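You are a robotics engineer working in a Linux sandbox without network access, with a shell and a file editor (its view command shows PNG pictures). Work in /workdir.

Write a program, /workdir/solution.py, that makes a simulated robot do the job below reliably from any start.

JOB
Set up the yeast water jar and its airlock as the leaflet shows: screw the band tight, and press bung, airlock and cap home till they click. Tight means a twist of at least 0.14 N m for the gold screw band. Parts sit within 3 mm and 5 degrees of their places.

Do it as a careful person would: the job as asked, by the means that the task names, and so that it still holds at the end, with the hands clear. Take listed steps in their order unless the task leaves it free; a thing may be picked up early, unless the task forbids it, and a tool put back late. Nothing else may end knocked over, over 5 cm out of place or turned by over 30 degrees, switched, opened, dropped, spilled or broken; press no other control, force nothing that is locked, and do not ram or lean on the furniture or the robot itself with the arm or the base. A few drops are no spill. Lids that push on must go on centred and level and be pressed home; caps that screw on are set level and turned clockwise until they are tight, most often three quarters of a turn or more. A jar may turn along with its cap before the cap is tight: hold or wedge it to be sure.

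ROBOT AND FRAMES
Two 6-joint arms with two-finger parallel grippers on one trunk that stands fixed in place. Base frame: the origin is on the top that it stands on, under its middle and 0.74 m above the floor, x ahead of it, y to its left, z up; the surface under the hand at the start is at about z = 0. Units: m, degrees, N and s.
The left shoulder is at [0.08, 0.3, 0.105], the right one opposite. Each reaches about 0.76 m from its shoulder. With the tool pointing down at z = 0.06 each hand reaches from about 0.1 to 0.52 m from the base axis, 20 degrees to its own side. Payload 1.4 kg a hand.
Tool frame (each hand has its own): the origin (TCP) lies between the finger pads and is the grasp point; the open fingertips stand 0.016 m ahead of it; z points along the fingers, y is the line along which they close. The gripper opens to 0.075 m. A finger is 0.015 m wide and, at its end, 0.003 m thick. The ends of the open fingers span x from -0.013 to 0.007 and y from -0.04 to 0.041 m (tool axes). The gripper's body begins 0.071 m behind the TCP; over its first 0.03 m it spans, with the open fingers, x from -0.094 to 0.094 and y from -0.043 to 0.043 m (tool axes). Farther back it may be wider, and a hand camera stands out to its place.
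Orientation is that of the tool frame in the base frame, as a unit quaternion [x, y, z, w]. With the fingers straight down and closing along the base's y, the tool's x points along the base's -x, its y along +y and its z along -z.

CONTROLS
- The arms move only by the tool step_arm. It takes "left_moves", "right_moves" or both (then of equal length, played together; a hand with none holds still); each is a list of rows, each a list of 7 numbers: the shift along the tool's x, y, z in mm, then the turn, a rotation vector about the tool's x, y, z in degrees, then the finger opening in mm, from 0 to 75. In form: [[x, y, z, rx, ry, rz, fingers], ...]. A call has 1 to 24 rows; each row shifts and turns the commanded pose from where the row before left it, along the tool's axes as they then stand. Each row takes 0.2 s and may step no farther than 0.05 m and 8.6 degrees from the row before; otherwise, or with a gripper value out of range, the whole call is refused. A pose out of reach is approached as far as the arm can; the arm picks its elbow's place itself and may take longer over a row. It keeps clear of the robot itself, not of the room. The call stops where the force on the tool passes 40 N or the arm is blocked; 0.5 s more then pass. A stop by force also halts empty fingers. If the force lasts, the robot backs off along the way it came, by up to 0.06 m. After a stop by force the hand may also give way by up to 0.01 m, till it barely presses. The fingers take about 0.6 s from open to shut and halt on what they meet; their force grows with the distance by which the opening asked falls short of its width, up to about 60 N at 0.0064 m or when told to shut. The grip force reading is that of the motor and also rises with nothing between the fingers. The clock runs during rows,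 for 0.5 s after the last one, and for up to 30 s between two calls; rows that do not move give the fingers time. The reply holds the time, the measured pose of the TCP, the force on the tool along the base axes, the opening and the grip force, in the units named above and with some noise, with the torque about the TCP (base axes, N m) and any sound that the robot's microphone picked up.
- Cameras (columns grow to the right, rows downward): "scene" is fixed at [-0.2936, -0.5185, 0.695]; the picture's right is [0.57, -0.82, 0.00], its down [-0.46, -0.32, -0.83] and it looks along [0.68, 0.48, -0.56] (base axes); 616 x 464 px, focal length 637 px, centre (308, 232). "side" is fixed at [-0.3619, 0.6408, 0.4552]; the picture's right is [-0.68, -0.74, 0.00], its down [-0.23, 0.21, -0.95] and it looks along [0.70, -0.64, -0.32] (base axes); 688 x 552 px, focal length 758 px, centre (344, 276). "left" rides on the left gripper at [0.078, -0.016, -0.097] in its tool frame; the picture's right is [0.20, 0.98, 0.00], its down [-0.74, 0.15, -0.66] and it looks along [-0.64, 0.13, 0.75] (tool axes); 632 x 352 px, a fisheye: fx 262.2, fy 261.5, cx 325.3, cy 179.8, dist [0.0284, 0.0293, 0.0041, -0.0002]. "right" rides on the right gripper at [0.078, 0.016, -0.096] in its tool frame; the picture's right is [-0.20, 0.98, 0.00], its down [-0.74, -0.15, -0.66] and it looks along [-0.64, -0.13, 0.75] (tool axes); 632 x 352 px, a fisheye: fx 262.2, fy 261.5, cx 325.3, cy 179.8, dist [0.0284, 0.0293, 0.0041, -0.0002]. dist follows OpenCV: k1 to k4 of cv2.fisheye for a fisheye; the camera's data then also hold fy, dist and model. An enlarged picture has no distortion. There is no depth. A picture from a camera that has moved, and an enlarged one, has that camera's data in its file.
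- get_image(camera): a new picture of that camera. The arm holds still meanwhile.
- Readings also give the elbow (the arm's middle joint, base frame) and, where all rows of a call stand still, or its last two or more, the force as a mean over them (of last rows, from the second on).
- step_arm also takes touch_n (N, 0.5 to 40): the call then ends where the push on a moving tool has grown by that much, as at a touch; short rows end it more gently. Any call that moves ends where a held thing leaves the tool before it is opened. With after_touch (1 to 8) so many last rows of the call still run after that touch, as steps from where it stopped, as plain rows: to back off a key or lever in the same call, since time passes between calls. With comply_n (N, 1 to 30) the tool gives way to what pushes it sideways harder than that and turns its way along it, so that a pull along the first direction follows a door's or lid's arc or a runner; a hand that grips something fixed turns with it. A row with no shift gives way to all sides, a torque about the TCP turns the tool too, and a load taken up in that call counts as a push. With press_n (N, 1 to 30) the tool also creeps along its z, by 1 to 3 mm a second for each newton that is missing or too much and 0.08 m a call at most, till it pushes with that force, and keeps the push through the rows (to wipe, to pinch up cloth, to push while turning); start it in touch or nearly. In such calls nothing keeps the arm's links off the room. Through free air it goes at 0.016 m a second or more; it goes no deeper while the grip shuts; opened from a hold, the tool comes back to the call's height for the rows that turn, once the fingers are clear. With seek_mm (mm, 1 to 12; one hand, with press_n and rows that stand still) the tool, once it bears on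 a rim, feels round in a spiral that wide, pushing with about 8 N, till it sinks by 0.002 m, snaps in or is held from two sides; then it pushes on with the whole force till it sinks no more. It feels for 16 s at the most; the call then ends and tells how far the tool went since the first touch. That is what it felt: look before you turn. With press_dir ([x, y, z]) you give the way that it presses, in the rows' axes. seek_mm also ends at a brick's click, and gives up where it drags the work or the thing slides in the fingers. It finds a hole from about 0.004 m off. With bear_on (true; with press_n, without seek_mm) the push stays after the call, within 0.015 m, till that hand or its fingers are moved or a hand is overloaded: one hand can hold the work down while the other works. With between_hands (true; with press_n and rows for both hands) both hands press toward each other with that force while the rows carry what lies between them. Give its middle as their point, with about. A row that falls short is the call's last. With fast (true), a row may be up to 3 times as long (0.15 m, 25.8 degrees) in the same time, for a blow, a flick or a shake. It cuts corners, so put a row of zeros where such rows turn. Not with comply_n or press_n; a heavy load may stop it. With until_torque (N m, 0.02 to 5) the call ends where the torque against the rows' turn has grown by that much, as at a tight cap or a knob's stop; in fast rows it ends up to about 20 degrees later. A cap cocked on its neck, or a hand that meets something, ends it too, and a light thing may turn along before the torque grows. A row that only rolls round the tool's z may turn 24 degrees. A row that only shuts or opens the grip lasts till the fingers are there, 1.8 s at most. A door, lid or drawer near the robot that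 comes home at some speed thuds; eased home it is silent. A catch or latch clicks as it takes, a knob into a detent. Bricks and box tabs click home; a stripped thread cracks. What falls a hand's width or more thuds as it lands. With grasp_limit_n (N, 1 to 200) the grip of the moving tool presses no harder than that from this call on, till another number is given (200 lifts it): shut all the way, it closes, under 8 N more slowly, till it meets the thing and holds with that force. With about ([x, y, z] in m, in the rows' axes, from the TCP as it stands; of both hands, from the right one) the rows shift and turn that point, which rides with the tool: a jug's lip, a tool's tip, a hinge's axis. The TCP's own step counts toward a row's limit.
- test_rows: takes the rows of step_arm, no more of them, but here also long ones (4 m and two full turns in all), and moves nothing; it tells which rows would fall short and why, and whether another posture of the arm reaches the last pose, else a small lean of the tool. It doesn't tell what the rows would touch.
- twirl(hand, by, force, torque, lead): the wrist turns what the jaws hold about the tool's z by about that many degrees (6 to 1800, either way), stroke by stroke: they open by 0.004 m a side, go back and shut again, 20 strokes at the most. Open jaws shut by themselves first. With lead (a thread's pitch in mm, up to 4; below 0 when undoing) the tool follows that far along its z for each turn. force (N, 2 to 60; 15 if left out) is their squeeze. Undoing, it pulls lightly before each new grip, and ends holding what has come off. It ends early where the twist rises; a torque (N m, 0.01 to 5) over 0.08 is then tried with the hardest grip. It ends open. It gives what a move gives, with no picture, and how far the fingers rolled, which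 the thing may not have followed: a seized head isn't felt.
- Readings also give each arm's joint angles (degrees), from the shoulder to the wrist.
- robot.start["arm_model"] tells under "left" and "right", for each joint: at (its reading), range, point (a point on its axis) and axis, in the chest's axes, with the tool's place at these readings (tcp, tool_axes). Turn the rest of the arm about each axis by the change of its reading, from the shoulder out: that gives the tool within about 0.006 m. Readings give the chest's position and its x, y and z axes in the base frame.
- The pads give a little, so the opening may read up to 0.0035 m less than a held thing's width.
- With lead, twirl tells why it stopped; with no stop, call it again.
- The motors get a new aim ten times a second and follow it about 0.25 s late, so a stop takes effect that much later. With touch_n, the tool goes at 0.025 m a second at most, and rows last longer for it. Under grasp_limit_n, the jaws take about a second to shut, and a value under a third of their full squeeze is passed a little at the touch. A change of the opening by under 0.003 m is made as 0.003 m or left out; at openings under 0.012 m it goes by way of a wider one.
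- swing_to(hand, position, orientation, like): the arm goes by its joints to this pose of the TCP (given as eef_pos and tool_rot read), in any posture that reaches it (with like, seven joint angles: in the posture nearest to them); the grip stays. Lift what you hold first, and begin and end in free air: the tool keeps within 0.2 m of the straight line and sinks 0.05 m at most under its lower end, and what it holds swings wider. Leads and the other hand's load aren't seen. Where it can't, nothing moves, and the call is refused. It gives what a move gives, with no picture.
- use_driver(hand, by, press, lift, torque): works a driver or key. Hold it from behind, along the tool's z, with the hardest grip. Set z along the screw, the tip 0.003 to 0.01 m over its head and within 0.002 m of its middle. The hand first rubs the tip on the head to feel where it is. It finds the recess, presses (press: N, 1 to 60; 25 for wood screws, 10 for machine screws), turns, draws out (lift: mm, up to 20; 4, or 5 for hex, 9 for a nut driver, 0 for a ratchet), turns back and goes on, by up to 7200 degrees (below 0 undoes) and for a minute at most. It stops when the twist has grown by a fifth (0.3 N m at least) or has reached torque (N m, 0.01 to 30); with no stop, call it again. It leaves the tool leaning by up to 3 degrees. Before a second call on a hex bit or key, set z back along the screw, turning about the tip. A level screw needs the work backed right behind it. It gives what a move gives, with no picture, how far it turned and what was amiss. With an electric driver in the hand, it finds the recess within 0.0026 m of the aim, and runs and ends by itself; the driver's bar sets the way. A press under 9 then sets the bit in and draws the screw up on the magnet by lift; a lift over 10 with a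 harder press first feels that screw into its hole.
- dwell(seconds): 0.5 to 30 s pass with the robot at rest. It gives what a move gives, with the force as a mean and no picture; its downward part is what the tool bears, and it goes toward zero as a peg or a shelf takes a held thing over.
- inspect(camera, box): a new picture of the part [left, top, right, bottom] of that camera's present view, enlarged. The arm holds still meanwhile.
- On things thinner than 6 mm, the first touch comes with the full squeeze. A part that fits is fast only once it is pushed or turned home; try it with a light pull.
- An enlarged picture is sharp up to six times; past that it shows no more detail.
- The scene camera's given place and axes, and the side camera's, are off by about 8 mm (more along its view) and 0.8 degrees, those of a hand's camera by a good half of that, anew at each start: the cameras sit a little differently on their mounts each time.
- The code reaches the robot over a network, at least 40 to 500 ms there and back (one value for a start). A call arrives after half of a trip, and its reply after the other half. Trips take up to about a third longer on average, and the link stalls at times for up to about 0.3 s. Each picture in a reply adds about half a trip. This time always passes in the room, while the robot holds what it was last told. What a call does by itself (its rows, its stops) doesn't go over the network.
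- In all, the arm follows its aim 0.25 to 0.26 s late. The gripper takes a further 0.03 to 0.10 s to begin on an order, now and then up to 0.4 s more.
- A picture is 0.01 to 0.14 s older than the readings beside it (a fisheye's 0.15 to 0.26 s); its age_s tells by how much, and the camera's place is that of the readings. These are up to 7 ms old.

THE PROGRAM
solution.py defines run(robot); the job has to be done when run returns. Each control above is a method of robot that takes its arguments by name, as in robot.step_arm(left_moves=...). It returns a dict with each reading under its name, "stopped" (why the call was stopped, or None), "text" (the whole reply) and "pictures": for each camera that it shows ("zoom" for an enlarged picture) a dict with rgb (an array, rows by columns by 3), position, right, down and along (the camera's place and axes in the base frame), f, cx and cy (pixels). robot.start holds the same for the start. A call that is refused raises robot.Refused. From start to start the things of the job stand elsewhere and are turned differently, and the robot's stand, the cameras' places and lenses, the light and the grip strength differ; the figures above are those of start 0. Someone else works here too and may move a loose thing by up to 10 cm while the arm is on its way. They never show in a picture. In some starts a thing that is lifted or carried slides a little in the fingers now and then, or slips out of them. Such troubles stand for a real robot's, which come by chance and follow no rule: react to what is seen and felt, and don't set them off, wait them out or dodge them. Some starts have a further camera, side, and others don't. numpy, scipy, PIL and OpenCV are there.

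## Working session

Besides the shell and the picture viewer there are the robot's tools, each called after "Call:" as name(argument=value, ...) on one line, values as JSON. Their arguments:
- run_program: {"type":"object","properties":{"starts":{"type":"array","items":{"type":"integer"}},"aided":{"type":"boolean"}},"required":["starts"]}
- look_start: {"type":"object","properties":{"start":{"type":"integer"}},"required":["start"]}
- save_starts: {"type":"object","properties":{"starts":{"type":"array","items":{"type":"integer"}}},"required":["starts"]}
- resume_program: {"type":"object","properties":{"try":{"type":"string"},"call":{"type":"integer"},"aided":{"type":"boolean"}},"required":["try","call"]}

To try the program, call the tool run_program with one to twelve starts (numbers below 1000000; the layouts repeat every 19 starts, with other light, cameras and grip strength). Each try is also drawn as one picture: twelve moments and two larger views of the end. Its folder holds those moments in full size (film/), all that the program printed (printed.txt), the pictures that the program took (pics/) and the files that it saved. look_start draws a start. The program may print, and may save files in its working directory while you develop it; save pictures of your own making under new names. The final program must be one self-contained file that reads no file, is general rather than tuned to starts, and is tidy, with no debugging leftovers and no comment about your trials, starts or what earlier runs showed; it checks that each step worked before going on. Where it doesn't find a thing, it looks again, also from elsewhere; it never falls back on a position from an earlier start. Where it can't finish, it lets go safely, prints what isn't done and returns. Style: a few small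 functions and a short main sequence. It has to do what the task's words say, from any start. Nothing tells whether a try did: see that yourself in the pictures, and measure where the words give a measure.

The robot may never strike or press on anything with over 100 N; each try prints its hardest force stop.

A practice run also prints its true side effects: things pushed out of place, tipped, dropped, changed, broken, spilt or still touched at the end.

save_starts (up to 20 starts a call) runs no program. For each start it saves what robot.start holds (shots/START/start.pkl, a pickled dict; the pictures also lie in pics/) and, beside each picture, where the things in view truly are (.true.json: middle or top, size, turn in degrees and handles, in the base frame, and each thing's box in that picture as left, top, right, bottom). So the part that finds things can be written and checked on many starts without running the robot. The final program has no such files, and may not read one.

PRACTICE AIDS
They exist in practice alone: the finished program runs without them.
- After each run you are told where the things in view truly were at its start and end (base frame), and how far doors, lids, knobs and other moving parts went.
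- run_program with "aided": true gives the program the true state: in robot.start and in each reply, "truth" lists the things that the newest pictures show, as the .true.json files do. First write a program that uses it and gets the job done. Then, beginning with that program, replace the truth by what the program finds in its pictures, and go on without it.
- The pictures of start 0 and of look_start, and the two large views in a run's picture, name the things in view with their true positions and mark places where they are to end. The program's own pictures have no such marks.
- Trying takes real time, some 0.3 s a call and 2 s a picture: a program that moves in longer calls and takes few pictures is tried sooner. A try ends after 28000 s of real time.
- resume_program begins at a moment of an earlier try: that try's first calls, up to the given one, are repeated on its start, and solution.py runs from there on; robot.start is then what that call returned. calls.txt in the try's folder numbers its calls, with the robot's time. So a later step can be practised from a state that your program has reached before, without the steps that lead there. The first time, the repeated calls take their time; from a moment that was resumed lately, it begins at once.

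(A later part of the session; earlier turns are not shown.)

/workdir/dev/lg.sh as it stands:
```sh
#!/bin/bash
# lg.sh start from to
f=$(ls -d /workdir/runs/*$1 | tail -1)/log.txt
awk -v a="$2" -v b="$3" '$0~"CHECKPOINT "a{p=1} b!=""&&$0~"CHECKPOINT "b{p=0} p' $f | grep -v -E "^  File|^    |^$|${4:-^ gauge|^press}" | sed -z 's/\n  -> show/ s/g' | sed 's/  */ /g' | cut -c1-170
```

Call:
run_program(starts=[173,174,175,176,177,178,189,191,193,195,202,204], aided=true)

```text
start 173: the program ran to its end; ended at 1285 s after 853 calls; force stops 0; side effects: none; picture: runs/034_start173/film.png
truly, at the start (base frame, m): blue jar stand middle [0.437, 0.035, 0.032], turned 19.0 degrees; yeast water jar middle [0.467, 0.388, 0.075], turned 8.0 degrees; green-rimmed raisin strainer middle [0.302, 0.061, 0.027], turned -119.0 degrees; white lid disc middle [0.31, 0.33, 0.022], turned -90.0 degrees; yellow float middle [0.247, -0.244, 0.03], turned -159.0 degrees; gold screw band middle [0.505, 0.256, 0.022], turned 34.0 degrees; rubber bung middle [0.285, -0.046, 0.024], turned -170.0 degrees; clear airlock middle [0.502, -0.164, 0.031], turned -75.0 degrees; blue vent cap middle [0.374, -0.171, 0.018], turned 0.0 degrees; airlock rest middle [0.41, -0.095, 0.023], turned -90.0 degrees; airlock board middle [0.37, 0.07, 0.006], turned -90.0 degrees; airlock leaflet middle [0.645, -0.17, 0.133], turned -90.0 degrees; napkin middle [0.548, -0.566, 0.026], its own corners [[0.475, -0.494, 0.001], [0.531, -0.618, 0.001], [0.5, -0.659, 0.01], [0.69, -0.5, 0.003]], 23% lying open; dark trug handle middle [0.425, 0.69, 0.008], turned -90.0 degrees
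truly, at the end (base frame, m): blue jar stand middle [0.437, 0.035, 0.032], turned 18.0 degrees; yeast water jar middle [0.437, 0.035, 0.087], turned -73.0 degrees; green-rimmed raisin strainer middle [0.438, 0.035, 0.141], turned -126.0 degrees; white lid disc middle [0.438, 0.035, 0.159], turned -117.0 degrees; yellow float middle [0.439, 0.034, 0.206], turned -113.0 degrees; gold screw band middle [0.437, 0.035, 0.151], turned -180.0 degrees; rubber bung middle [0.438, 0.035, 0.168], turned -142.0 degrees; clear airlock middle [0.438, 0.035, 0.198], turned -87.0 degrees; blue vent cap middle [0.438, 0.035, 0.232], turned 38.0 degrees; dark trug handle middle [0.425, 0.69, 0.008], turned -90.0 degrees; napkin middle [0.548, -0.566, 0.026], its own corners [[0.475, -0.494, 0.001], [0.531, -0.618, 0.001], [0.5, -0.659, 0.01], [0.69, -0.5, 0.003]], 23% lying open
Done.

start 174: the program ran to its end; ended at 1191 s after 878 calls; force stops 0; side effects: none; picture: runs/034_start174/film.png
truly, at the start (base frame, m): blue jar stand middle [0.3, 0.02, 0.032], turned -90.0 degrees; yeast water jar middle [0.419, 0.35, 0.075], turned 46.0 degrees; green-rimmed raisin strainer middle [0.151, 0.224, 0.027], turned 55.0 degrees; white lid disc middle [0.26, 0.28, 0.022], turned -90.0 degrees; yellow float middle [0.158, -0.029, 0.03], turned -53.0 degrees; gold screw band middle [0.424, 0.053, 0.022], turned 73.0 degrees; rubber bung middle [0.155, 0.07, 0.024], turned -165.0 degrees; clear airlock middle [0.451, -0.173, 0.031], turned -15.0 degrees; blue vent cap middle [0.316, -0.306, 0.018], turned 171.0 degrees; airlock rest middle [0.36, -0.145, 0.023], turned -90.0 degrees; airlock leaflet middle [0.595, -0.22, 0.133], turned -90.0 degrees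; airlock board middle [0.32, 0.02, 0.006], turned -90.0 degrees; napkin middle [0.498, -0.616, 0.026], its own corners [[0.425, -0.544, 0.001], [0.481, -0.668, 0.001], [0.45, -0.709, 0.01], [0.64, -0.55, 0.003]], 23% lying open; dark trug handle middle [0.375, 0.64, 0.008], turned -90.0 degrees
truly, at the end (base frame, m): blue jar stand middle [0.3, 0.02, 0.032], turned -90.0 degrees; yeast water jar middle [0.3, 0.02, 0.087], turned -92.0 degrees; white lid disc middle [0.299, 0.02, 0.159], turned -98.0 degrees; yellow float middle [0.299, 0.019, 0.206], turned -83.0 degrees; gold screw band middle [0.3, 0.02, 0.151], turned -164.0 degrees; rubber bung middle [0.299, 0.02, 0.168], turned -136.0 degrees; clear airlock middle [0.299, 0.02, 0.198], turned 150.0 degrees; blue vent cap middle [0.299, 0.02, 0.232], turned -115.0 degrees; dark trug handle middle [0.375, 0.64, 0.008], turned -90.0 degrees; napkin middle [0.498, -0.616, 0.026], its own corners [[0.425, -0.544, 0.001], [0.481, -0.668, 0.001], [0.45, -0.709, 0.01], [0.64, -0.55, 0.003]], 23% lying open; airlock rest middle [0.36, -0.145, 0.023], turned -90.0 degrees; trug middle [0.549, 0.654, 0.065], turned -90.0 degrees
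Done.

start 175: the program ran to its end; ended at 1239 s after 871 calls; force stops 0; side effects: none; picture: runs/034_start175/film.png
truly, at the start (base frame, m): blue jar stand middle [0.329, 0.002, 0.032], turned -70.0 degrees; yeast water jar middle [0.324, 0.197, 0.075], turned -163.0 degrees; green-rimmed raisin strainer middle [0.163, 0.202, 0.027], turned 13.0 degrees; white lid disc middle [0.26, 0.28, 0.022], turned -90.0 degrees; yellow float middle [0.229, -0.289, 0.03], turned -175.0 degrees; gold screw band middle [0.382, 0.336, 0.022], turned -14.0 degrees; rubber bung middle [0.223, -0.211, 0.024], turned 143.0 degrees; clear airlock middle [0.411, -0.268, 0.031], turned 69.0 degrees; blue vent cap middle [0.336, -0.283, 0.018], turned 19.0 degrees; airlock rest middle [0.36, -0.145, 0.023], turned -90.0 degrees; airlock leaflet middle [0.595, -0.22, 0.133], turned -90.0 degrees; airlock board middle [0.32, 0.02, 0.006], turned -90.0 degrees; napkin middle [0.498, -0.616, 0.026], its own corners [[0.425, -0.544, 0.001], [0.481, -0.668, 0.001], [0.45, -0.709, 0.01], [0.64, -0.55, 0.003]], 23% lying open; dark trug handle middle [0.375, 0.64, 0.008], turned -90.0 degrees
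truly, at the end (base frame, m): blue jar stand middle [0.329, 0.002, 0.032], turned -70.0 degrees; yeast water jar middle [0.329, 0.002, 0.087], turned 109.0 degrees; green-rimmed raisin strainer middle [0.328, 0.001, 0.141], turned 58.0 degrees; white lid disc middle [0.328, 0.001, 0.159], turned -105.0 degrees; yellow float middle [0.328, 0.001, 0.206], turned -140.0 degrees; gold screw band middle [0.329, 0.002, 0.151], turned 95.0 degrees; rubber bung middle [0.328, 0.001, 0.168], turned -157.0 degrees; clear airlock middle [0.328, 0.001, 0.198], turned -107.0 degrees; blue vent cap middle [0.328, 0.001, 0.232], turned 67.0 degrees; dark trug handle middle [0.375, 0.64, 0.008], turned -90.0 degrees; napkin middle [0.498, -0.616, 0.026], its own corners [[0.425, -0.544, 0.001], [0.481, -0.668, 0.001], [0.45, -0.709, 0.01], [0.64, -0.55, 0.003]], 23% lying open; airlock rest middle [0.36, -0.145, 0.023], turned -90.0 degrees; trug middle [0.547, 0.63, 0.065], turned -93.0 degrees; airlock leaflet middle [0.595, -0.22, 0.133], turned -90.0 degrees
Done.

start 176: the program ran to its end; ended at 1204 s after 885 calls; force stops 0; side effects: none; picture: runs/034_start176/film.png
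truly, at the start (base frame, m): blue jar stand middle [0.356, 0.041, 0.032], turned 162.0 degrees; yeast water jar middle [0.495, 0.088, 0.075], turned 129.0 degrees; green-rimmed raisin strainer middle [0.218, 0.209, 0.027], turned 36.0 degrees; white lid disc middle [0.31, 0.33, 0.022], turned -90.0 degrees; yellow float middle [0.171, 0.025, 0.012], turned 88.0 degrees; gold screw band middle [0.492, 0.322, 0.022], turned 40.0 degrees; rubber bung middle [0.284, 0.172, 0.024], turned 120.0 degrees; clear airlock middle [0.348, -0.127, 0.031], turned -99.0 degrees; blue vent cap middle [0.425, -0.228, 0.018], turned -95.0 degrees; airlock rest middle [0.41, -0.095, 0.023], turned -90.0 degrees; airlock board middle [0.37, 0.07, 0.006], turned -90.0 degrees; airlock leaflet middle [0.648, -0.171, 0.133], turned -91.0 degrees; napkin middle [0.548, -0.566, 0.026], its own corners [[0.475, -0.494, 0.001], [0.531, -0.618, 0.001], [0.5, -0.659, 0.01], [0.69, -0.5, 0.003]], 23% lying open; dark trug handle middle [0.425, 0.69, 0.008], turned -90.0 degrees
truly, at the end (base frame, m): blue jar stand middle [0.356, 0.041, 0.032], turned 162.0 degrees; yeast water jar middle [0.356, 0.041, 0.087], turned 160.0 degrees; green-rimmed raisin strainer middle [0.356, 0.041, 0.141], turned 65.0 degrees; white lid disc middle [0.357, 0.042, 0.159], turned -146.0 degrees; yellow float middle [0.358, 0.043, 0.206], turned 148.0 degrees; gold screw band middle [0.356, 0.041, 0.151], turned -165.0 degrees; rubber bung middle [0.357, 0.042, 0.168], turned 101.0 degrees; clear airlock middle [0.357, 0.042, 0.198], turned -53.0 degrees; blue vent cap middle [0.356, 0.042, 0.232], turned -58.0 degrees; dark trug handle middle [0.425, 0.69, 0.008], turned -90.0 degrees; napkin middle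 [0.548, -0.566, 0.026], its own corners [[0.475, -0.494, 0.001], [0.531, -0.618, 0.001], [0.5, -0.659, 0.01], [0.69, -0.5, 0.003]], 23% lying open
disc: the left arm stopped: stopped in row 6 (left hand): the held thing left the tool; the commanded pose is now the measured one
Done.

start 177: the program ran to its end; ended at 1451 s after 886 calls; force stops 0; side effects: none; picture: runs/034_start177/film.png
truly, at the start (base frame, m): blue jar stand middle [0.418, 0.078, 0.032], turned -121.0 degrees; yeast water jar middle [0.486, 0.241, 0.075], turned 24.0 degrees; green-rimmed raisin strainer middle [0.234, 0.172, 0.027], turned -134.0 degrees; white lid disc middle [0.31, 0.33, 0.022], turned -90.0 degrees; yellow float middle [0.225, -0.039, 0.03], turned 163.0 degrees; gold screw band middle [0.445, 0.389, 0.022], turned 49.0 degrees; rubber bung middle [0.277, 0.0, 0.024], turned -100.0 degrees; clear airlock middle [0.411, -0.196, 0.031], turned -15.0 degrees; blue vent cap middle [0.464, -0.254, 0.018], turned 175.0 degrees; airlock rest middle [0.41, -0.095, 0.023], turned -90.0 degrees; airlock board middle [0.37, 0.07, 0.006], turned -90.0 degrees; airlock leaflet middle [0.648, -0.19, 0.133], turned -90.0 degrees; napkin middle [0.548, -0.566, 0.026], its own corners [[0.475, -0.494, 0.001], [0.531, -0.618, 0.001], [0.5, -0.659, 0.01], [0.69, -0.5, 0.003]], 23% lying open; dark trug handle middle [0.425, 0.69, 0.008], turned -90.0 degrees; trug middle [0.602, 0.675, 0.065], turned -88.0 degrees
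truly, at the end (base frame, m): blue jar stand middle [0.418, 0.078, 0.032], turned -121.0 degrees; yeast water jar middle [0.418, 0.078, 0.087], turned -33.0 degrees; green-rimmed raisin strainer middle [0.419, 0.078, 0.141], turned -101.0 degrees; white lid disc middle [0.42, 0.077, 0.159], turned -108.0 degrees; yellow float middle [0.42, 0.077, 0.206], turned -162.0 degrees; gold screw band middle [0.418, 0.078, 0.151], turned 177.0 degrees; rubber bung middle [0.42, 0.077, 0.168], turned -82.0 degrees; clear airlock middle [0.42, 0.077, 0.198], turned 84.0 degrees; blue vent cap middle [0.42, 0.077, 0.232], turned -136.0 degrees; dark trug handle middle [0.425, 0.69, 0.008], turned -90.0 degrees; napkin middle [0.548, -0.566, 0.026], its own corners [[0.475, -0.494, 0.001], [0.531, -0.618, 0.001], [0.5, -0.659, 0.01], [0.69, -0.5, 0.003]], 23% lying open
cap: the cap is not where it was
Done.

start 178: the program ran to its end; ended at 1734 s after 802 calls; force stops 0; side effects: none; picture: runs/034_start178/film.png
truly, at the start (base frame, m): blue jar stand middle [0.364, 0.012, 0.032], turned -177.0 degrees; yeast water jar middle [0.502, 0.127, 0.075], turned -21.0 degrees; green-rimmed raisin strainer middle [0.252, 0.116, 0.027], turned 25.0 degrees; white lid disc middle [0.31, 0.23, 0.022], turned -90.0 degrees; yellow float middle [0.273, -0.288, 0.03], turned -22.0 degrees; gold screw band middle [0.388, 0.269, 0.022], turned 37.0 degrees; rubber bung middle [0.218, -0.321, 0.024], turned 129.0 degrees; clear airlock middle [0.504, -0.125, 0.031], turned 103.0 degrees; blue vent cap middle [0.458, -0.275, 0.018], turned 28.0 degrees; airlock rest middle [0.41, -0.195, 0.023], turned -90.0 degrees; airlock leaflet middle [0.646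, -0.256, 0.133], turned -90.0 degrees; airlock board middle [0.37, -0.03, 0.006], turned -90.0 degrees; dark trug handle middle [0.425, 0.59, 0.008], turned -90.0 degrees; trug middle [0.592, 0.57, 0.065], turned -89.0 degrees; napkin middle [0.548, -0.666, 0.026], its own corners [[0.475, -0.594, 0.001], [0.531, -0.718, 0.001], [0.5, -0.759, 0.01], [0.69, -0.6, 0.003]], 23% lying open
truly, at the end (base frame, m): blue jar stand middle [0.364, 0.012, 0.032], turned -177.0 degrees; yeast water jar middle [0.365, -0.015, 0.082], turned -87.0 degrees; green-rimmed raisin strainer middle [0.252, 0.116, 0.027], turned 25.0 degrees; white lid disc middle [0.31, 0.23, 0.022], turned -90.0 degrees; yellow float middle [0.273, -0.288, 0.03], turned -22.0 degrees; gold screw band middle [0.388, 0.269, 0.022], turned 37.0 degrees; rubber bung middle [0.218, -0.321, 0.024], turned 129.0 degrees; clear airlock middle [0.504, -0.125, 0.031], turned 103.0 degrees; blue vent cap middle [0.458, -0.275, 0.018], turned 28.0 degrees; dark trug handle middle [0.425, 0.59, 0.008], turned -90.0 degrees; airlock rest middle [0.41, -0.195, 0.023], turned -90.0 degrees; trug middle [0.592, 0.57, 0.065], turned -89.0 degrees; napkin middle [0.548, -0.666, 0.026], its own corners [[0.475, -0.594, 0.001], [0.531, -0.718, 0.001], [0.5, -0.759, 0.01], [0.69, -0.6, 0.003]], 23% lying open
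jar: the left arm stopped: stopped in row 1 (left hand): the held thing left the tool; the commanded pose is now the measured one
jar: no hand can take the jar as it lies
jar: no hand can take the jar as it lies
jar: no hand can take the jar as it lies
jar: no hand can take the jar as it lies
jar: no hand can take the jar as it lies
jar: no hand can take the jar as it lies
jar: no hand can take the jar as it lies
Not done: jar, strainer, disc, band, bung, airlock, float, cap

start 189: the program ran to its end; ended at 3876 s after 1746 calls; force stops 0; side effects: none; picture: runs/034_start189/film.png
truly, at the start (base frame, m): blue jar stand middle [0.284, 0.014, 0.032], turned -135.0 degrees; yeast water jar middle [0.433, 0.05, 0.075], turned -109.0 degrees; green-rimmed raisin strainer middle [0.162, 0.205, 0.027], turned 35.0 degrees; white lid disc middle [0.26, 0.28, 0.022], turned -90.0 degrees; yellow float middle [0.129, 0.014, 0.012], turned 95.0 degrees; gold screw band middle [0.383, 0.282, 0.022], turned -90.0 degrees; rubber bung middle [0.221, -0.114, 0.024], turned 2.0 degrees; clear airlock middle [0.435, -0.28, 0.031], turned -117.0 degrees; blue vent cap middle [0.301, -0.244, 0.018], turned -23.0 degrees; airlock rest middle [0.36, -0.145, 0.023], turned -90.0 degrees; airlock leaflet middle [0.595, -0.22, 0.133], turned -90.0 degrees; airlock board middle [0.32, 0.02, 0.006], turned -90.0 degrees; napkin middle [0.498, -0.616, 0.026], its own corners [[0.425, -0.544, 0.001], [0.481, -0.668, 0.001], [0.45, -0.709, 0.01], [0.64, -0.55, 0.003]], 23% lying open; dark trug handle middle [0.375, 0.64, 0.008], turned -90.0 degrees; trug middle [0.542, 0.63, 0.065], turned -89.0 degrees
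truly, at the end (base frame, m): blue jar stand middle [0.284, 0.012, 0.032], turned -135.0 degrees; yeast water jar middle [0.231, 0.015, 0.089], turned -97.0 degrees; green-rimmed raisin strainer middle [0.162, 0.205, 0.027], turned 35.0 degrees; white lid disc middle [0.26, 0.28, 0.022], turned -90.0 degrees; yellow float middle [0.129, 0.014, 0.012], turned 95.0 degrees; gold screw band middle [0.383, 0.282, 0.022], turned -90.0 degrees; rubber bung middle [0.221, -0.114, 0.024], turned 2.0 degrees; clear airlock middle [0.433, -0.279, 0.031], turned 153.0 degrees; blue vent cap middle [0.301, -0.244, 0.018], turned -23.0 degrees; dark trug handle middle [0.375, 0.64, 0.008], turned -90.0 degrees; napkin middle [0.498, -0.616, 0.026], its own corners [[0.425, -0.544, 0.001], [0.481, -0.668, 0.001], [0.45, -0.709, 0.01], [0.64, -0.55, 0.003]], 23% lying open; trug middle [0.542, 0.63, 0.065], turned -89.0 degrees; airlock rest middle [0.36, -0.145, 0.023], turned -90.0 degrees
jar: the jar does not go into the stand
jar: no hand can take the jar as it lies
jar: no hand can take the jar as it lies
jar: no hand can take the jar as it lies
jar: no hand can take the jar as it lies
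jar: no hand can take the jar as it lies
jar: no hand can take the jar as it lies
jar: no hand can take the jar as it lies
Not done: jar, strainer, disc, band, bung, airlock, float, cap

start 191: the program ran to its end; ended at 1215 s after 885 calls; force stops 0; side effects: none; picture: runs/034_start191/film.png
truly, at the start (base frame, m): blue jar stand middle [0.357, 0.101, 0.032], turned 108.0 degrees; yeast water jar middle [0.49, 0.179, 0.075], turned -169.0 degrees; green-rimmed raisin strainer middle [0.225, 0.218, 0.027], turned -116.0 degrees; white lid disc middle [0.321, 0.251, 0.022], turned 177.0 degrees; yellow float middle [0.175, 0.042, 0.012], turned -90.0 degrees; gold screw band middle [0.505, 0.3, 0.022], turned -50.0 degrees; rubber bung middle [0.229, -0.094, 0.024], turned 87.0 degrees; clear airlock middle [0.44, -0.038, 0.031], turned -11.0 degrees; blue vent cap middle [0.367, -0.177, 0.018], turned 69.0 degrees; airlock rest middle [0.41, -0.095, 0.023], turned -90.0 degrees; airlock board middle [0.37, 0.07, 0.006], turned -90.0 degrees; airlock leaflet middle [0.65, -0.155, 0.133], turned -90.0 degrees; napkin middle [0.548, -0.566, 0.026], its own corners [[0.475, -0.494, 0.001], [0.531, -0.618, 0.001], [0.5, -0.659, 0.01], [0.69, -0.5, 0.003]], 23% lying open; dark trug handle middle [0.425, 0.69, 0.008], turned -90.0 degrees; trug middle [0.593, 0.683, 0.065], turned -94.0 degrees
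truly, at the end (base frame, m): blue jar stand middle [0.357, 0.101, 0.032], turned 108.0 degrees; yeast water jar middle [0.358, 0.101, 0.087], turned 106.0 degrees; green-rimmed raisin strainer middle [0.358, 0.1, 0.141], turned -168.0 degrees; white lid disc middle [0.358, 0.1, 0.159], turned 148.0 degrees; yellow float middle [0.358, 0.099, 0.206], turned 74.0 degrees; gold screw band middle [0.358, 0.101, 0.151], turned 63.0 degrees; rubber bung middle [0.358, 0.1, 0.168], turned 130.0 degrees; clear airlock middle [0.358, 0.1, 0.198], turned -177.0 degrees; blue vent cap middle [0.358, 0.1, 0.232], turned 106.0 degrees; dark trug handle middle [0.425, 0.69, 0.008], turned -90.0 degrees; napkin middle [0.548, -0.566, 0.026], its own corners [[0.475, -0.494, 0.001], [0.531, -0.618, 0.001], [0.5, -0.659, 0.01], [0.69, -0.5, 0.003]], 23% lying open
Done.

start 193: the program ran to its end; ended at 1290 s after 858 calls; force stops 0; side effects: none; picture: runs/034_start193/film.png
truly, at the start (base frame, m): blue jar stand middle [0.3, 0.02, 0.032], turned -90.0 degrees; yeast water jar middle [0.419, 0.35, 0.075], turned 46.0 degrees; green-rimmed raisin strainer middle [0.151, 0.224, 0.027], turned 55.0 degrees; white lid disc middle [0.26, 0.28, 0.022], turned -90.0 degrees; yellow float middle [0.158, -0.029, 0.03], turned -53.0 degrees; gold screw band middle [0.424, 0.053, 0.022], turned 73.0 degrees; rubber bung middle [0.155, 0.07, 0.024], turned -165.0 degrees; clear airlock middle [0.451, -0.173, 0.031], turned -15.0 degrees; blue vent cap middle [0.316, -0.306, 0.018], turned 171.0 degrees; airlock rest middle [0.36, -0.145, 0.023], turned -90.0 degrees; airlock leaflet middle [0.595, -0.22, 0.133], turned -90.0 degrees; airlock board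 middle [0.32, 0.02, 0.006], turned -90.0 degrees; napkin middle [0.498, -0.616, 0.026], its own corners [[0.425, -0.544, 0.001], [0.481, -0.668, 0.001], [0.45, -0.709, 0.01], [0.64, -0.55, 0.003]], 23% lying open; dark trug handle middle [0.375, 0.64, 0.008], turned -90.0 degrees
truly, at the end (base frame, m): blue jar stand middle [0.3, 0.02, 0.032], turned -90.0 degrees; yeast water jar middle [0.3, 0.02, 0.087], turned -92.0 degrees; green-rimmed raisin strainer middle [0.3, 0.02, 0.141], turned -29.0 degrees; white lid disc middle [0.3, 0.021, 0.159], turned -102.0 degrees; yellow float middle [0.301, 0.021, 0.206], turned -86.0 degrees; gold screw band middle [0.3, 0.02, 0.151], turned -154.0 degrees; rubber bung middle [0.3, 0.021, 0.168], turned -138.0 degrees; clear airlock middle [0.3, 0.021, 0.198], turned 146.0 degrees; blue vent cap middle [0.3, 0.021, 0.232], turned -118.0 degrees; dark trug handle middle [0.375, 0.64, 0.008], turned -90.0 degrees; napkin middle [0.498, -0.616, 0.026], its own corners [[0.425, -0.544, 0.001], [0.481, -0.668, 0.001], [0.45, -0.709, 0.01], [0.64, -0.55, 0.003]], 23% lying open; airlock rest middle [0.36, -0.145, 0.023], turned -90.0 degrees; trug middle [0.549, 0.654, 0.065], turned -90.0 degrees
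Done.

start 195: the program ran to its end; ended at 1474 s after 910 calls; force stops 0; side effects: none; picture: runs/034_start195/film.png
truly, at the start (base frame, m): blue jar stand middle [0.356, 0.041, 0.032], turned 162.0 degrees; yeast water jar middle [0.495, 0.088, 0.075], turned 129.0 degrees; green-rimmed raisin strainer middle [0.218, 0.209, 0.027], turned 36.0 degrees; white lid disc middle [0.31, 0.33, 0.022], turned -90.0 degrees; yellow float middle [0.171, 0.025, 0.012], turned 88.0 degrees; gold screw band middle [0.492, 0.322, 0.022], turned 40.0 degrees; rubber bung middle [0.284, 0.172, 0.024], turned 120.0 degrees; clear airlock middle [0.348, -0.127, 0.031], turned -99.0 degrees; blue vent cap middle [0.425, -0.228, 0.018], turned -95.0 degrees; airlock rest middle [0.41, -0.095, 0.023], turned -90.0 degrees; airlock board middle [0.37, 0.07, 0.006], turned -90.0 degrees; airlock leaflet middle [0.648, -0.171, 0.133], turned -91.0 degrees; napkin middle [0.548, -0.566, 0.026], its own corners [[0.475, -0.494, 0.001], [0.531, -0.618, 0.001], [0.5, -0.659, 0.01], [0.69, -0.5, 0.003]], 23% lying open; dark trug handle middle [0.425, 0.69, 0.008], turned -90.0 degrees
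truly, at the end (base frame, m): blue jar stand middle [0.356, 0.041, 0.032], turned 162.0 degrees; yeast water jar middle [0.356, 0.041, 0.087], turned 160.0 degrees; green-rimmed raisin strainer middle [0.357, 0.041, 0.141], turned 64.0 degrees; white lid disc middle [0.357, 0.041, 0.159], turned -138.0 degrees; yellow float middle [0.358, 0.041, 0.206], turned 143.0 degrees; gold screw band middle [0.356, 0.041, 0.151], turned -170.0 degrees; rubber bung middle [0.357, 0.041, 0.168], turned 103.0 degrees; clear airlock middle [0.357, 0.041, 0.198], turned -62.0 degrees; blue vent cap middle [0.357, 0.041, 0.232], turned -54.0 degrees; dark trug handle middle [0.425, 0.69, 0.008], turned -90.0 degrees; napkin middle [0.548, -0.566, 0.026], its own corners [[0.475, -0.494, 0.001], [0.531, -0.618, 0.001], [0.5, -0.659, 0.01], [0.69, -0.5, 0.003]], 23% lying open
Done.

start 202: the program ran to its end; ended at 1463 s after 957 calls; force stops 0; side effects: none; picture: runs/034_start202/film.png
truly, at the start (base frame, m): blue jar stand middle [0.39, 0.019, 0.032], turned -135.0 degrees; yeast water jar middle [0.382, 0.253, 0.075], turned -156.0 degrees; green-rimmed raisin strainer middle [0.166, 0.199, 0.027], turned -58.0 degrees; white lid disc middle [0.26, 0.28, 0.022], turned -90.0 degrees; yellow float middle [0.184, 0.008, 0.03], turned 19.0 degrees; gold screw band middle [0.358, 0.34, 0.022], turned 11.0 degrees; rubber bung middle [0.159, -0.17, 0.024], turned -71.0 degrees; clear airlock middle [0.441, -0.221, 0.031], turned -18.0 degrees; blue vent cap middle [0.306, -0.283, 0.018], turned -148.0 degrees; airlock rest middle [0.36, -0.145, 0.023], turned -90.0 degrees; airlock leaflet middle [0.595, -0.22, 0.133], turned -90.0 degrees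; airlock board middle [0.32, 0.02, 0.006], turned -90.0 degrees; napkin middle [0.498, -0.616, 0.026], its own corners [[0.425, -0.544, 0.001], [0.481, -0.668, 0.001], [0.45, -0.709, 0.01], [0.64, -0.55, 0.003]], 23% lying open; dark trug handle middle [0.375, 0.64, 0.008], turned -90.0 degrees; trug middle [0.544, 0.631, 0.065], turned -93.0 degrees
truly, at the end (base frame, m): blue jar stand middle [0.39, 0.019, 0.032], turned -135.0 degrees; yeast water jar middle [0.39, 0.019, 0.087], turned 133.0 degrees; green-rimmed raisin strainer middle [0.391, 0.019, 0.141], turned -104.0 degrees; white lid disc middle [0.392, 0.019, 0.159], turned -161.0 degrees; yellow float middle [0.393, 0.02, 0.206], turned 62.0 degrees; gold screw band middle [0.39, 0.019, 0.151], turned 131.0 degrees; rubber bung middle [0.392, 0.019, 0.168], turned 1.0 degrees; clear airlock middle [0.392, 0.019, 0.198], turned -78.0 degrees; blue vent cap middle [0.392, 0.019, 0.232], turned -126.0 degrees; dark trug handle middle [0.375, 0.64, 0.008], turned -90.0 degrees; napkin middle [0.498, -0.616, 0.026], its own corners [[0.425, -0.544, 0.001], [0.481, -0.668, 0.001], [0.45, -0.709, 0.01], [0.64, -0.55, 0.003]], 23% lying open; trug middle [0.544, 0.631, 0.065], turned -93.0 degrees; airlock rest middle [0.36, -0.145, 0.023], turned -90.0 degrees
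Done.

start 204: the program ran to its end; ended at 1593 s after 959 calls; force stops 0; side effects: none; picture: runs/034_start204/film.png
truly, at the start (base frame, m): blue jar stand middle [0.377, -0.063, 0.032], turned -93.0 degrees; yeast water jar middle [0.446, 0.082, 0.075], turned -84.0 degrees; green-rimmed raisin strainer middle [0.209, 0.165, 0.027], turned 70.0 degrees; white lid disc middle [0.31, 0.23, 0.022], turned -90.0 degrees; yellow float middle [0.261, -0.31, 0.03], turned 102.0 degrees; gold screw band middle [0.389, 0.311, 0.022], turned 77.0 degrees; rubber bung middle [0.26, -0.142, 0.024], turned -141.0 degrees; clear airlock middle [0.447, -0.256, 0.031], turned -173.0 degrees; blue vent cap middle [0.447, -0.31, 0.018], turned -11.0 degrees; airlock rest middle [0.41, -0.195, 0.023], turned -90.0 degrees; airlock leaflet middle [0.645, -0.27, 0.133], turned -90.0 degrees; airlock board middle [0.37, -0.03, 0.006], turned -90.0 degrees; dark trug handle middle [0.425, 0.59, 0.008], turned -90.0 degrees; trug middle [0.61, 0.563, 0.065], turned -88.0 degrees; napkin middle [0.548, -0.666, 0.026], its own corners [[0.475, -0.594, 0.001], [0.531, -0.718, 0.001], [0.5, -0.759, 0.01], [0.69, -0.6, 0.003]], 23% lying open
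truly, at the end (base frame, m): blue jar stand middle [0.377, -0.063, 0.032], turned -93.0 degrees; yeast water jar middle [0.377, -0.063, 0.087], turned 175.0 degrees; green-rimmed raisin strainer middle [0.378, -0.063, 0.141], turned 25.0 degrees; white lid disc middle [0.377, -0.063, 0.159], turned -128.0 degrees; yellow float middle [0.378, -0.063, 0.206], turned 129.0 degrees; gold screw band middle [0.377, -0.063, 0.151], turned -156.0 degrees; rubber bung middle [0.377, -0.063, 0.168], turned -148.0 degrees; clear airlock middle [0.377, -0.063, 0.198], turned -115.0 degrees; blue vent cap middle [0.377, -0.063, 0.232], turned 29.0 degrees; dark trug handle middle [0.425, 0.59, 0.008], turned -90.0 degrees; airlock rest middle [0.41, -0.195, 0.023], turned -90.0 degrees; napkin middle [0.548, -0.666, 0.026], its own corners [[0.475, -0.594, 0.001], [0.531, -0.718, 0.001], [0.5, -0.759, 0.01], [0.69, -0.6, 0.003]], 23% lying open
cap: the cap is not where it was
Done.
```

```bash
cd /workdir/dev; bash lg.sh 178 jar "" "inf$" | head -40; echo ======; bash lg.sh 189 jar "" "inf$" | head -75
```

```text
CHECKPOINT jar call 106 t 220.4
plan jar 1.95 left 73.6 30.0 80.0 0
pregrasp 0.55 [ 1.5 0.31 0.05 0.12 -0.57 -0.29] [-21.62 14.5 78.66 53.33 0.33 -2.51] 1.0 s00
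sunk [ 0.57 -0.05 0.34 0.18 1.05 0.06] [-0.31 0.06 -0.58]
gripped 57.8 [ 1.52 -0.05 2.09 0.18 1.3 0.06]
TROUBLE jar the left arm stopped: stopped in row 1 (left hand): the held thing left the tool; the commanded pose is now the measured one
spot jar [367.65 17.38] [0.17]
spot jar [ 162. -330.] [0.21]
spot jar [ 426. -446.] [0.44]
 truth jar [365. -15. 82.] 71 believed [ 455.36 -472.84 64.34] 0.32
plan jar 3.36 left 73.6 45.0 80.0 0
plan jar 3.75 left 73.6 50.0 80.0 0
plan jar 2.13 left 73.6 25.0 80.0 0
plan jar 4.86 right 73.6 60.0 80.0 0
plan jar 2.86 right 73.6 30.0 80.0 0
plan jar 3.18 right 73.6 30.0 80.0 0
TROUBLE jar no hand can take the jar as it lies
spot stand [366.14 20.26] [0.74]
 truth stand [364. 12. 32.] 0 believed [365.91 20.69 32.01] 0.06
stand moved [-0.21 0.43 0. -0. 0. -0.04]
spot rest [ 416.77 -186.83] [0.86]
 truth rest [ 410. -195. 23.] 0 believed [ 418.77 -184.64 23.61] 0.63
spot band [382.06 278.83] [0.72 0.24 0.3 ]
 truth band [388. 269. 22.] 0 believed [382.21 278.4 22.88] 0.12
spot strainer [250.95 121.4 ] [0.71 0.21 0.19]
 truth strainer [252. 116. 27.] 0 believed [250.97 120.84 26.58] 0.25
spot cap [ 467.81 -266.64] [0.75 0.41 0.5 ]
 truth cap [ 458. -275. 18.] 0 believed [ 468.03 -266.26 18.62] 0.77
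spot float [ 280.68 -282.22] [0.71 0.44 0.48]
 truth float [ 273. -288. 30.] 0 believed [ 282.12 -281.79 34.6 ] 1.05
spot bung [ 229.43 -319.72] [0.78 0.29 0.27 0.27]
 truth bung [ 218. -321. 24.] 0 believed [ 230.86 -319.59 23.66] 1.19
spot disc [304.94 237.4 ] [0.85 0.31 0.39 0.43]
 truth disc [310. 230. 22.] 0 believed [305. 237.76 22.97] 0.14
spot airlock [ 510.95 -114.36] [0.22 0.46 0.26 0.13]
 truth airlock [ 504. -125. 31.] 90 believed [ 509.38 -114.97 31.82] 89.75
spot jar [ 455.36 -472.84] [0.42]
 truth jar [365. -15. 82.] 71 believed [ 463.9 -507.41 63.35] 0.47
plan jar 3.64 right 73.6 25.0 80.0 0
plan jar 3.23 left 73.6 45.0 80.0 0
======
CHECKPOINT jar call 138 t 306.4
plan jar 1.59 left 73.6 30.0 80.0 0
pregrasp 0.53 [ 0.12 0.24 -2.32 0.32 -0.35 0.32] [-37.11 10.06 83.67 55.43 -9.34 -20.1 ] 1.0 s00
sunk [ 1.01 -0.06 1.22 -0.51 0.74 0.16] [-0.26 0.02 -1.56]
gripped 57.8 [ 1.91 -0.01 2.49 -0.57 0.96 0.19]
 gauge left [ 0.6 1.83 -1.07] [0.66]
 gauge right [0.81 0.8 0.14] [0.7]
 rough 0.29 0.3
 refine [0.3 0.67] on base [-2.65 5.14 84.45 0.39 5.11 0.81] s01
 measure [-24.97 -0.27 5.5 -0.31 10.91 0.31] 44.9
 gauge left [ 1.46 1.69 -0.81] [0.77]
 gauge right [0.78 0.82 0.09] [0.75]
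 refine [0.31 0.76] on base [31.12 3.03 82.32 -0.93 -9.47 1.22] s02
 measure [-2.45 -0.96 -4.45 -0.34 0.48 0.1 ] 44.6
 gauge left [ 1.06 2.13 -1.32] [0.82]
 gauge right [ 0.9 1.33 -0.12] [0.78]
 refine [0.28 0.78] on base [25.66 1.64 80.68 -1.44 -8.4 1.54] s03
 measure [-2.25 -0.34 -0.16 -0.7 0.63 0.73] 44.4
 gauge left [ 0.46 1.31 -0.89] [0.69]
 gauge right [ 1.07 1.48 -0.14] [0.82]
 refine [0.29 0.77] on base [26.45 -0.23 79.85 -0.94 -9.28 0.92] s04
 measure [ 0.27 -1.15 0.02 -0.09 -0.38 0.16] 44.4
dip [73.99 -7.53 79.75] 40.0 [-2.1 2.1 6.5]
bear 0 12.5 [ 61.44 -5.9 79.03 -1.8 -16. -0.1 ] [ 0.4 -0.4 13. ] 44.4 89.32 False
bear 2 12.5 [ 66.76 -7.66 73.97 -1.72 -16.05 -0.2 ] [-1.6 2.8 17.8] 44.4 116.24 False
 gauge left [0.79 1.51 0.43] [0.95]
 gauge right [ 1.17 1.63 -0.11] [0.85]
 refine [0.31 0.87] on base [ 67.8 -6.5 73.1 -1.07 -16.64 -1.82] s05
 measure [-7.76 1.22 -8.54 0.44 1.35 -1.97] 44.4
 gauge left [-0.16 1.47 -0.3 ] [0.98]
 gauge right [ 1.06 1.69 -0.13] [0.82]
 rough 0.27 0.32
 refine [0.33 0.82] on base [38.95 -3.09 65.94 -0.22 -2.23 -1.47] s06
 measure [-21.93 0.03 -3.91 0.38 12.29 0.17] 44.4
 gauge left [ 0.65 1.56 -0.99] [0.85]
 gauge right [ 1.08 1.7 -0.07] [0.76]
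 refine [0.29 0.77] on base [14.65 -2.13 61.2 -0.95 -3.17 1.53] s07
 measure [-4.07 -0.51 -0.8 -0.14 0.61 1.21] 44.4
 gauge left [ 0.33 1.08 -0.75] [0.91]
 gauge right [ 1.06 1.77 -0.09] [0.77]
 refine [0.31 0.79] on base [12.88 -0.22 61.87 0.35 -2.97 -0.5 ] s08
 measure [-0.55 1.56 1.02 0.82 0.73 -0.77] 44.2
 gauge left [ 0.33 1.37 -0.76] [0.91]
 gauge right [ 1.1 1.8 -0.09] [0.77]
 refine [0.32 0.79] on base [14.31 0.22 60.93 0.11 -3.43 1.35] s09
 measure [-1.59 1.27 -0.74 0.45 0.47 0.96] 44.2
dip [31.83 -1.44 60.31] 40.0 [-2.1 4. 3.4]
bear 0 12.5 [ 55.02 -4.38 59.65 -0.81 -12.29 -0.04] [-1.1 2.5 10.4] 44.2 69.95 False
bear 2 12.5 [ 52.41 -4.49 57.24 -0.69 -11.92 -0.21] [-0.1 0.4 11.6] 44.2 93.44 False
 gauge left [ 0.14 2.05 -0.51] [0.89]
 gauge right [ 1.25 1.8 -0.11] [0.84]
 refine [0.29 0.84] on base [ 51.98 -5.37 58.69 -1. -11.54 -0.81] s10
 measure [-5.18 -1.2 -2.66 -0.36 1.43 -0.86] 44.2
 gauge left [-0.16 2.36 -1.01] [0.95]
 gauge right [ 1.1 1.86 -0.13] [0.86]
 rough 0.23 0.3
 refine [0.31 0.87] on base [19.72 -2.12 53. 0.26 4.38 -2.41] s11
 measure [-24.68 0.99 -2.34 0.69 13.45 -1.7 ] 44.2
 gauge left [-0.31 1.31 -1.08] [0.92]
 gauge right [ 0.9 1.97 -0.06] [0.74]
 refine [0.31 0.75] on base [ 5.89 -0.27 52.28 -0.87 -2.2 0.19] s12
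 measure [ 2.41 -0.51 2.1 0. -0.21 0.47] 44.2
 gauge left [-0.55 1.23 -1.11] [0.97]
 gauge right [ 0.87 2.01 -0.05] [0.73]
 refine [0.29 0.76] on base [ 7.53 -0.11 52.12 -1.04 -1.98 1.05] s13
 measure [ 2.08 0.13 -0.24 -0.36 0.07 1.25] 44.2
 gauge left [-0.2 1.5 -1.23] [0.95]
 gauge right [ 0.97 1.91 -0.07] [0.73]
 refine [0.34 0.76] on base [ 6.85 -0.89 51.96 -0.76 -1.77 -0.86] s14
 measure [ 0.44 -0.25 0.2 -0.25 -0.06 -0.73] 44.2
dip [17.15 -1.67 50.57] 40.0 [-2.5 3.2 0.9]
bear 0 12.5 [37.19 -1.85 50.63 -1.35 -9.29 1.13] [-1.8 3.2 7.1] 44.4 49.48 False
bear 2 12.5 [29. -3.03 49.04 -0.9 -8.37 -0.14] [ 0.3 -0.7 6.5] 44.2 61.74 False
 gauge left [ 0.01 2.07 -1.19] [0.93]
 gauge right [ 1.08 1.86 -0.09] [0.82]
```

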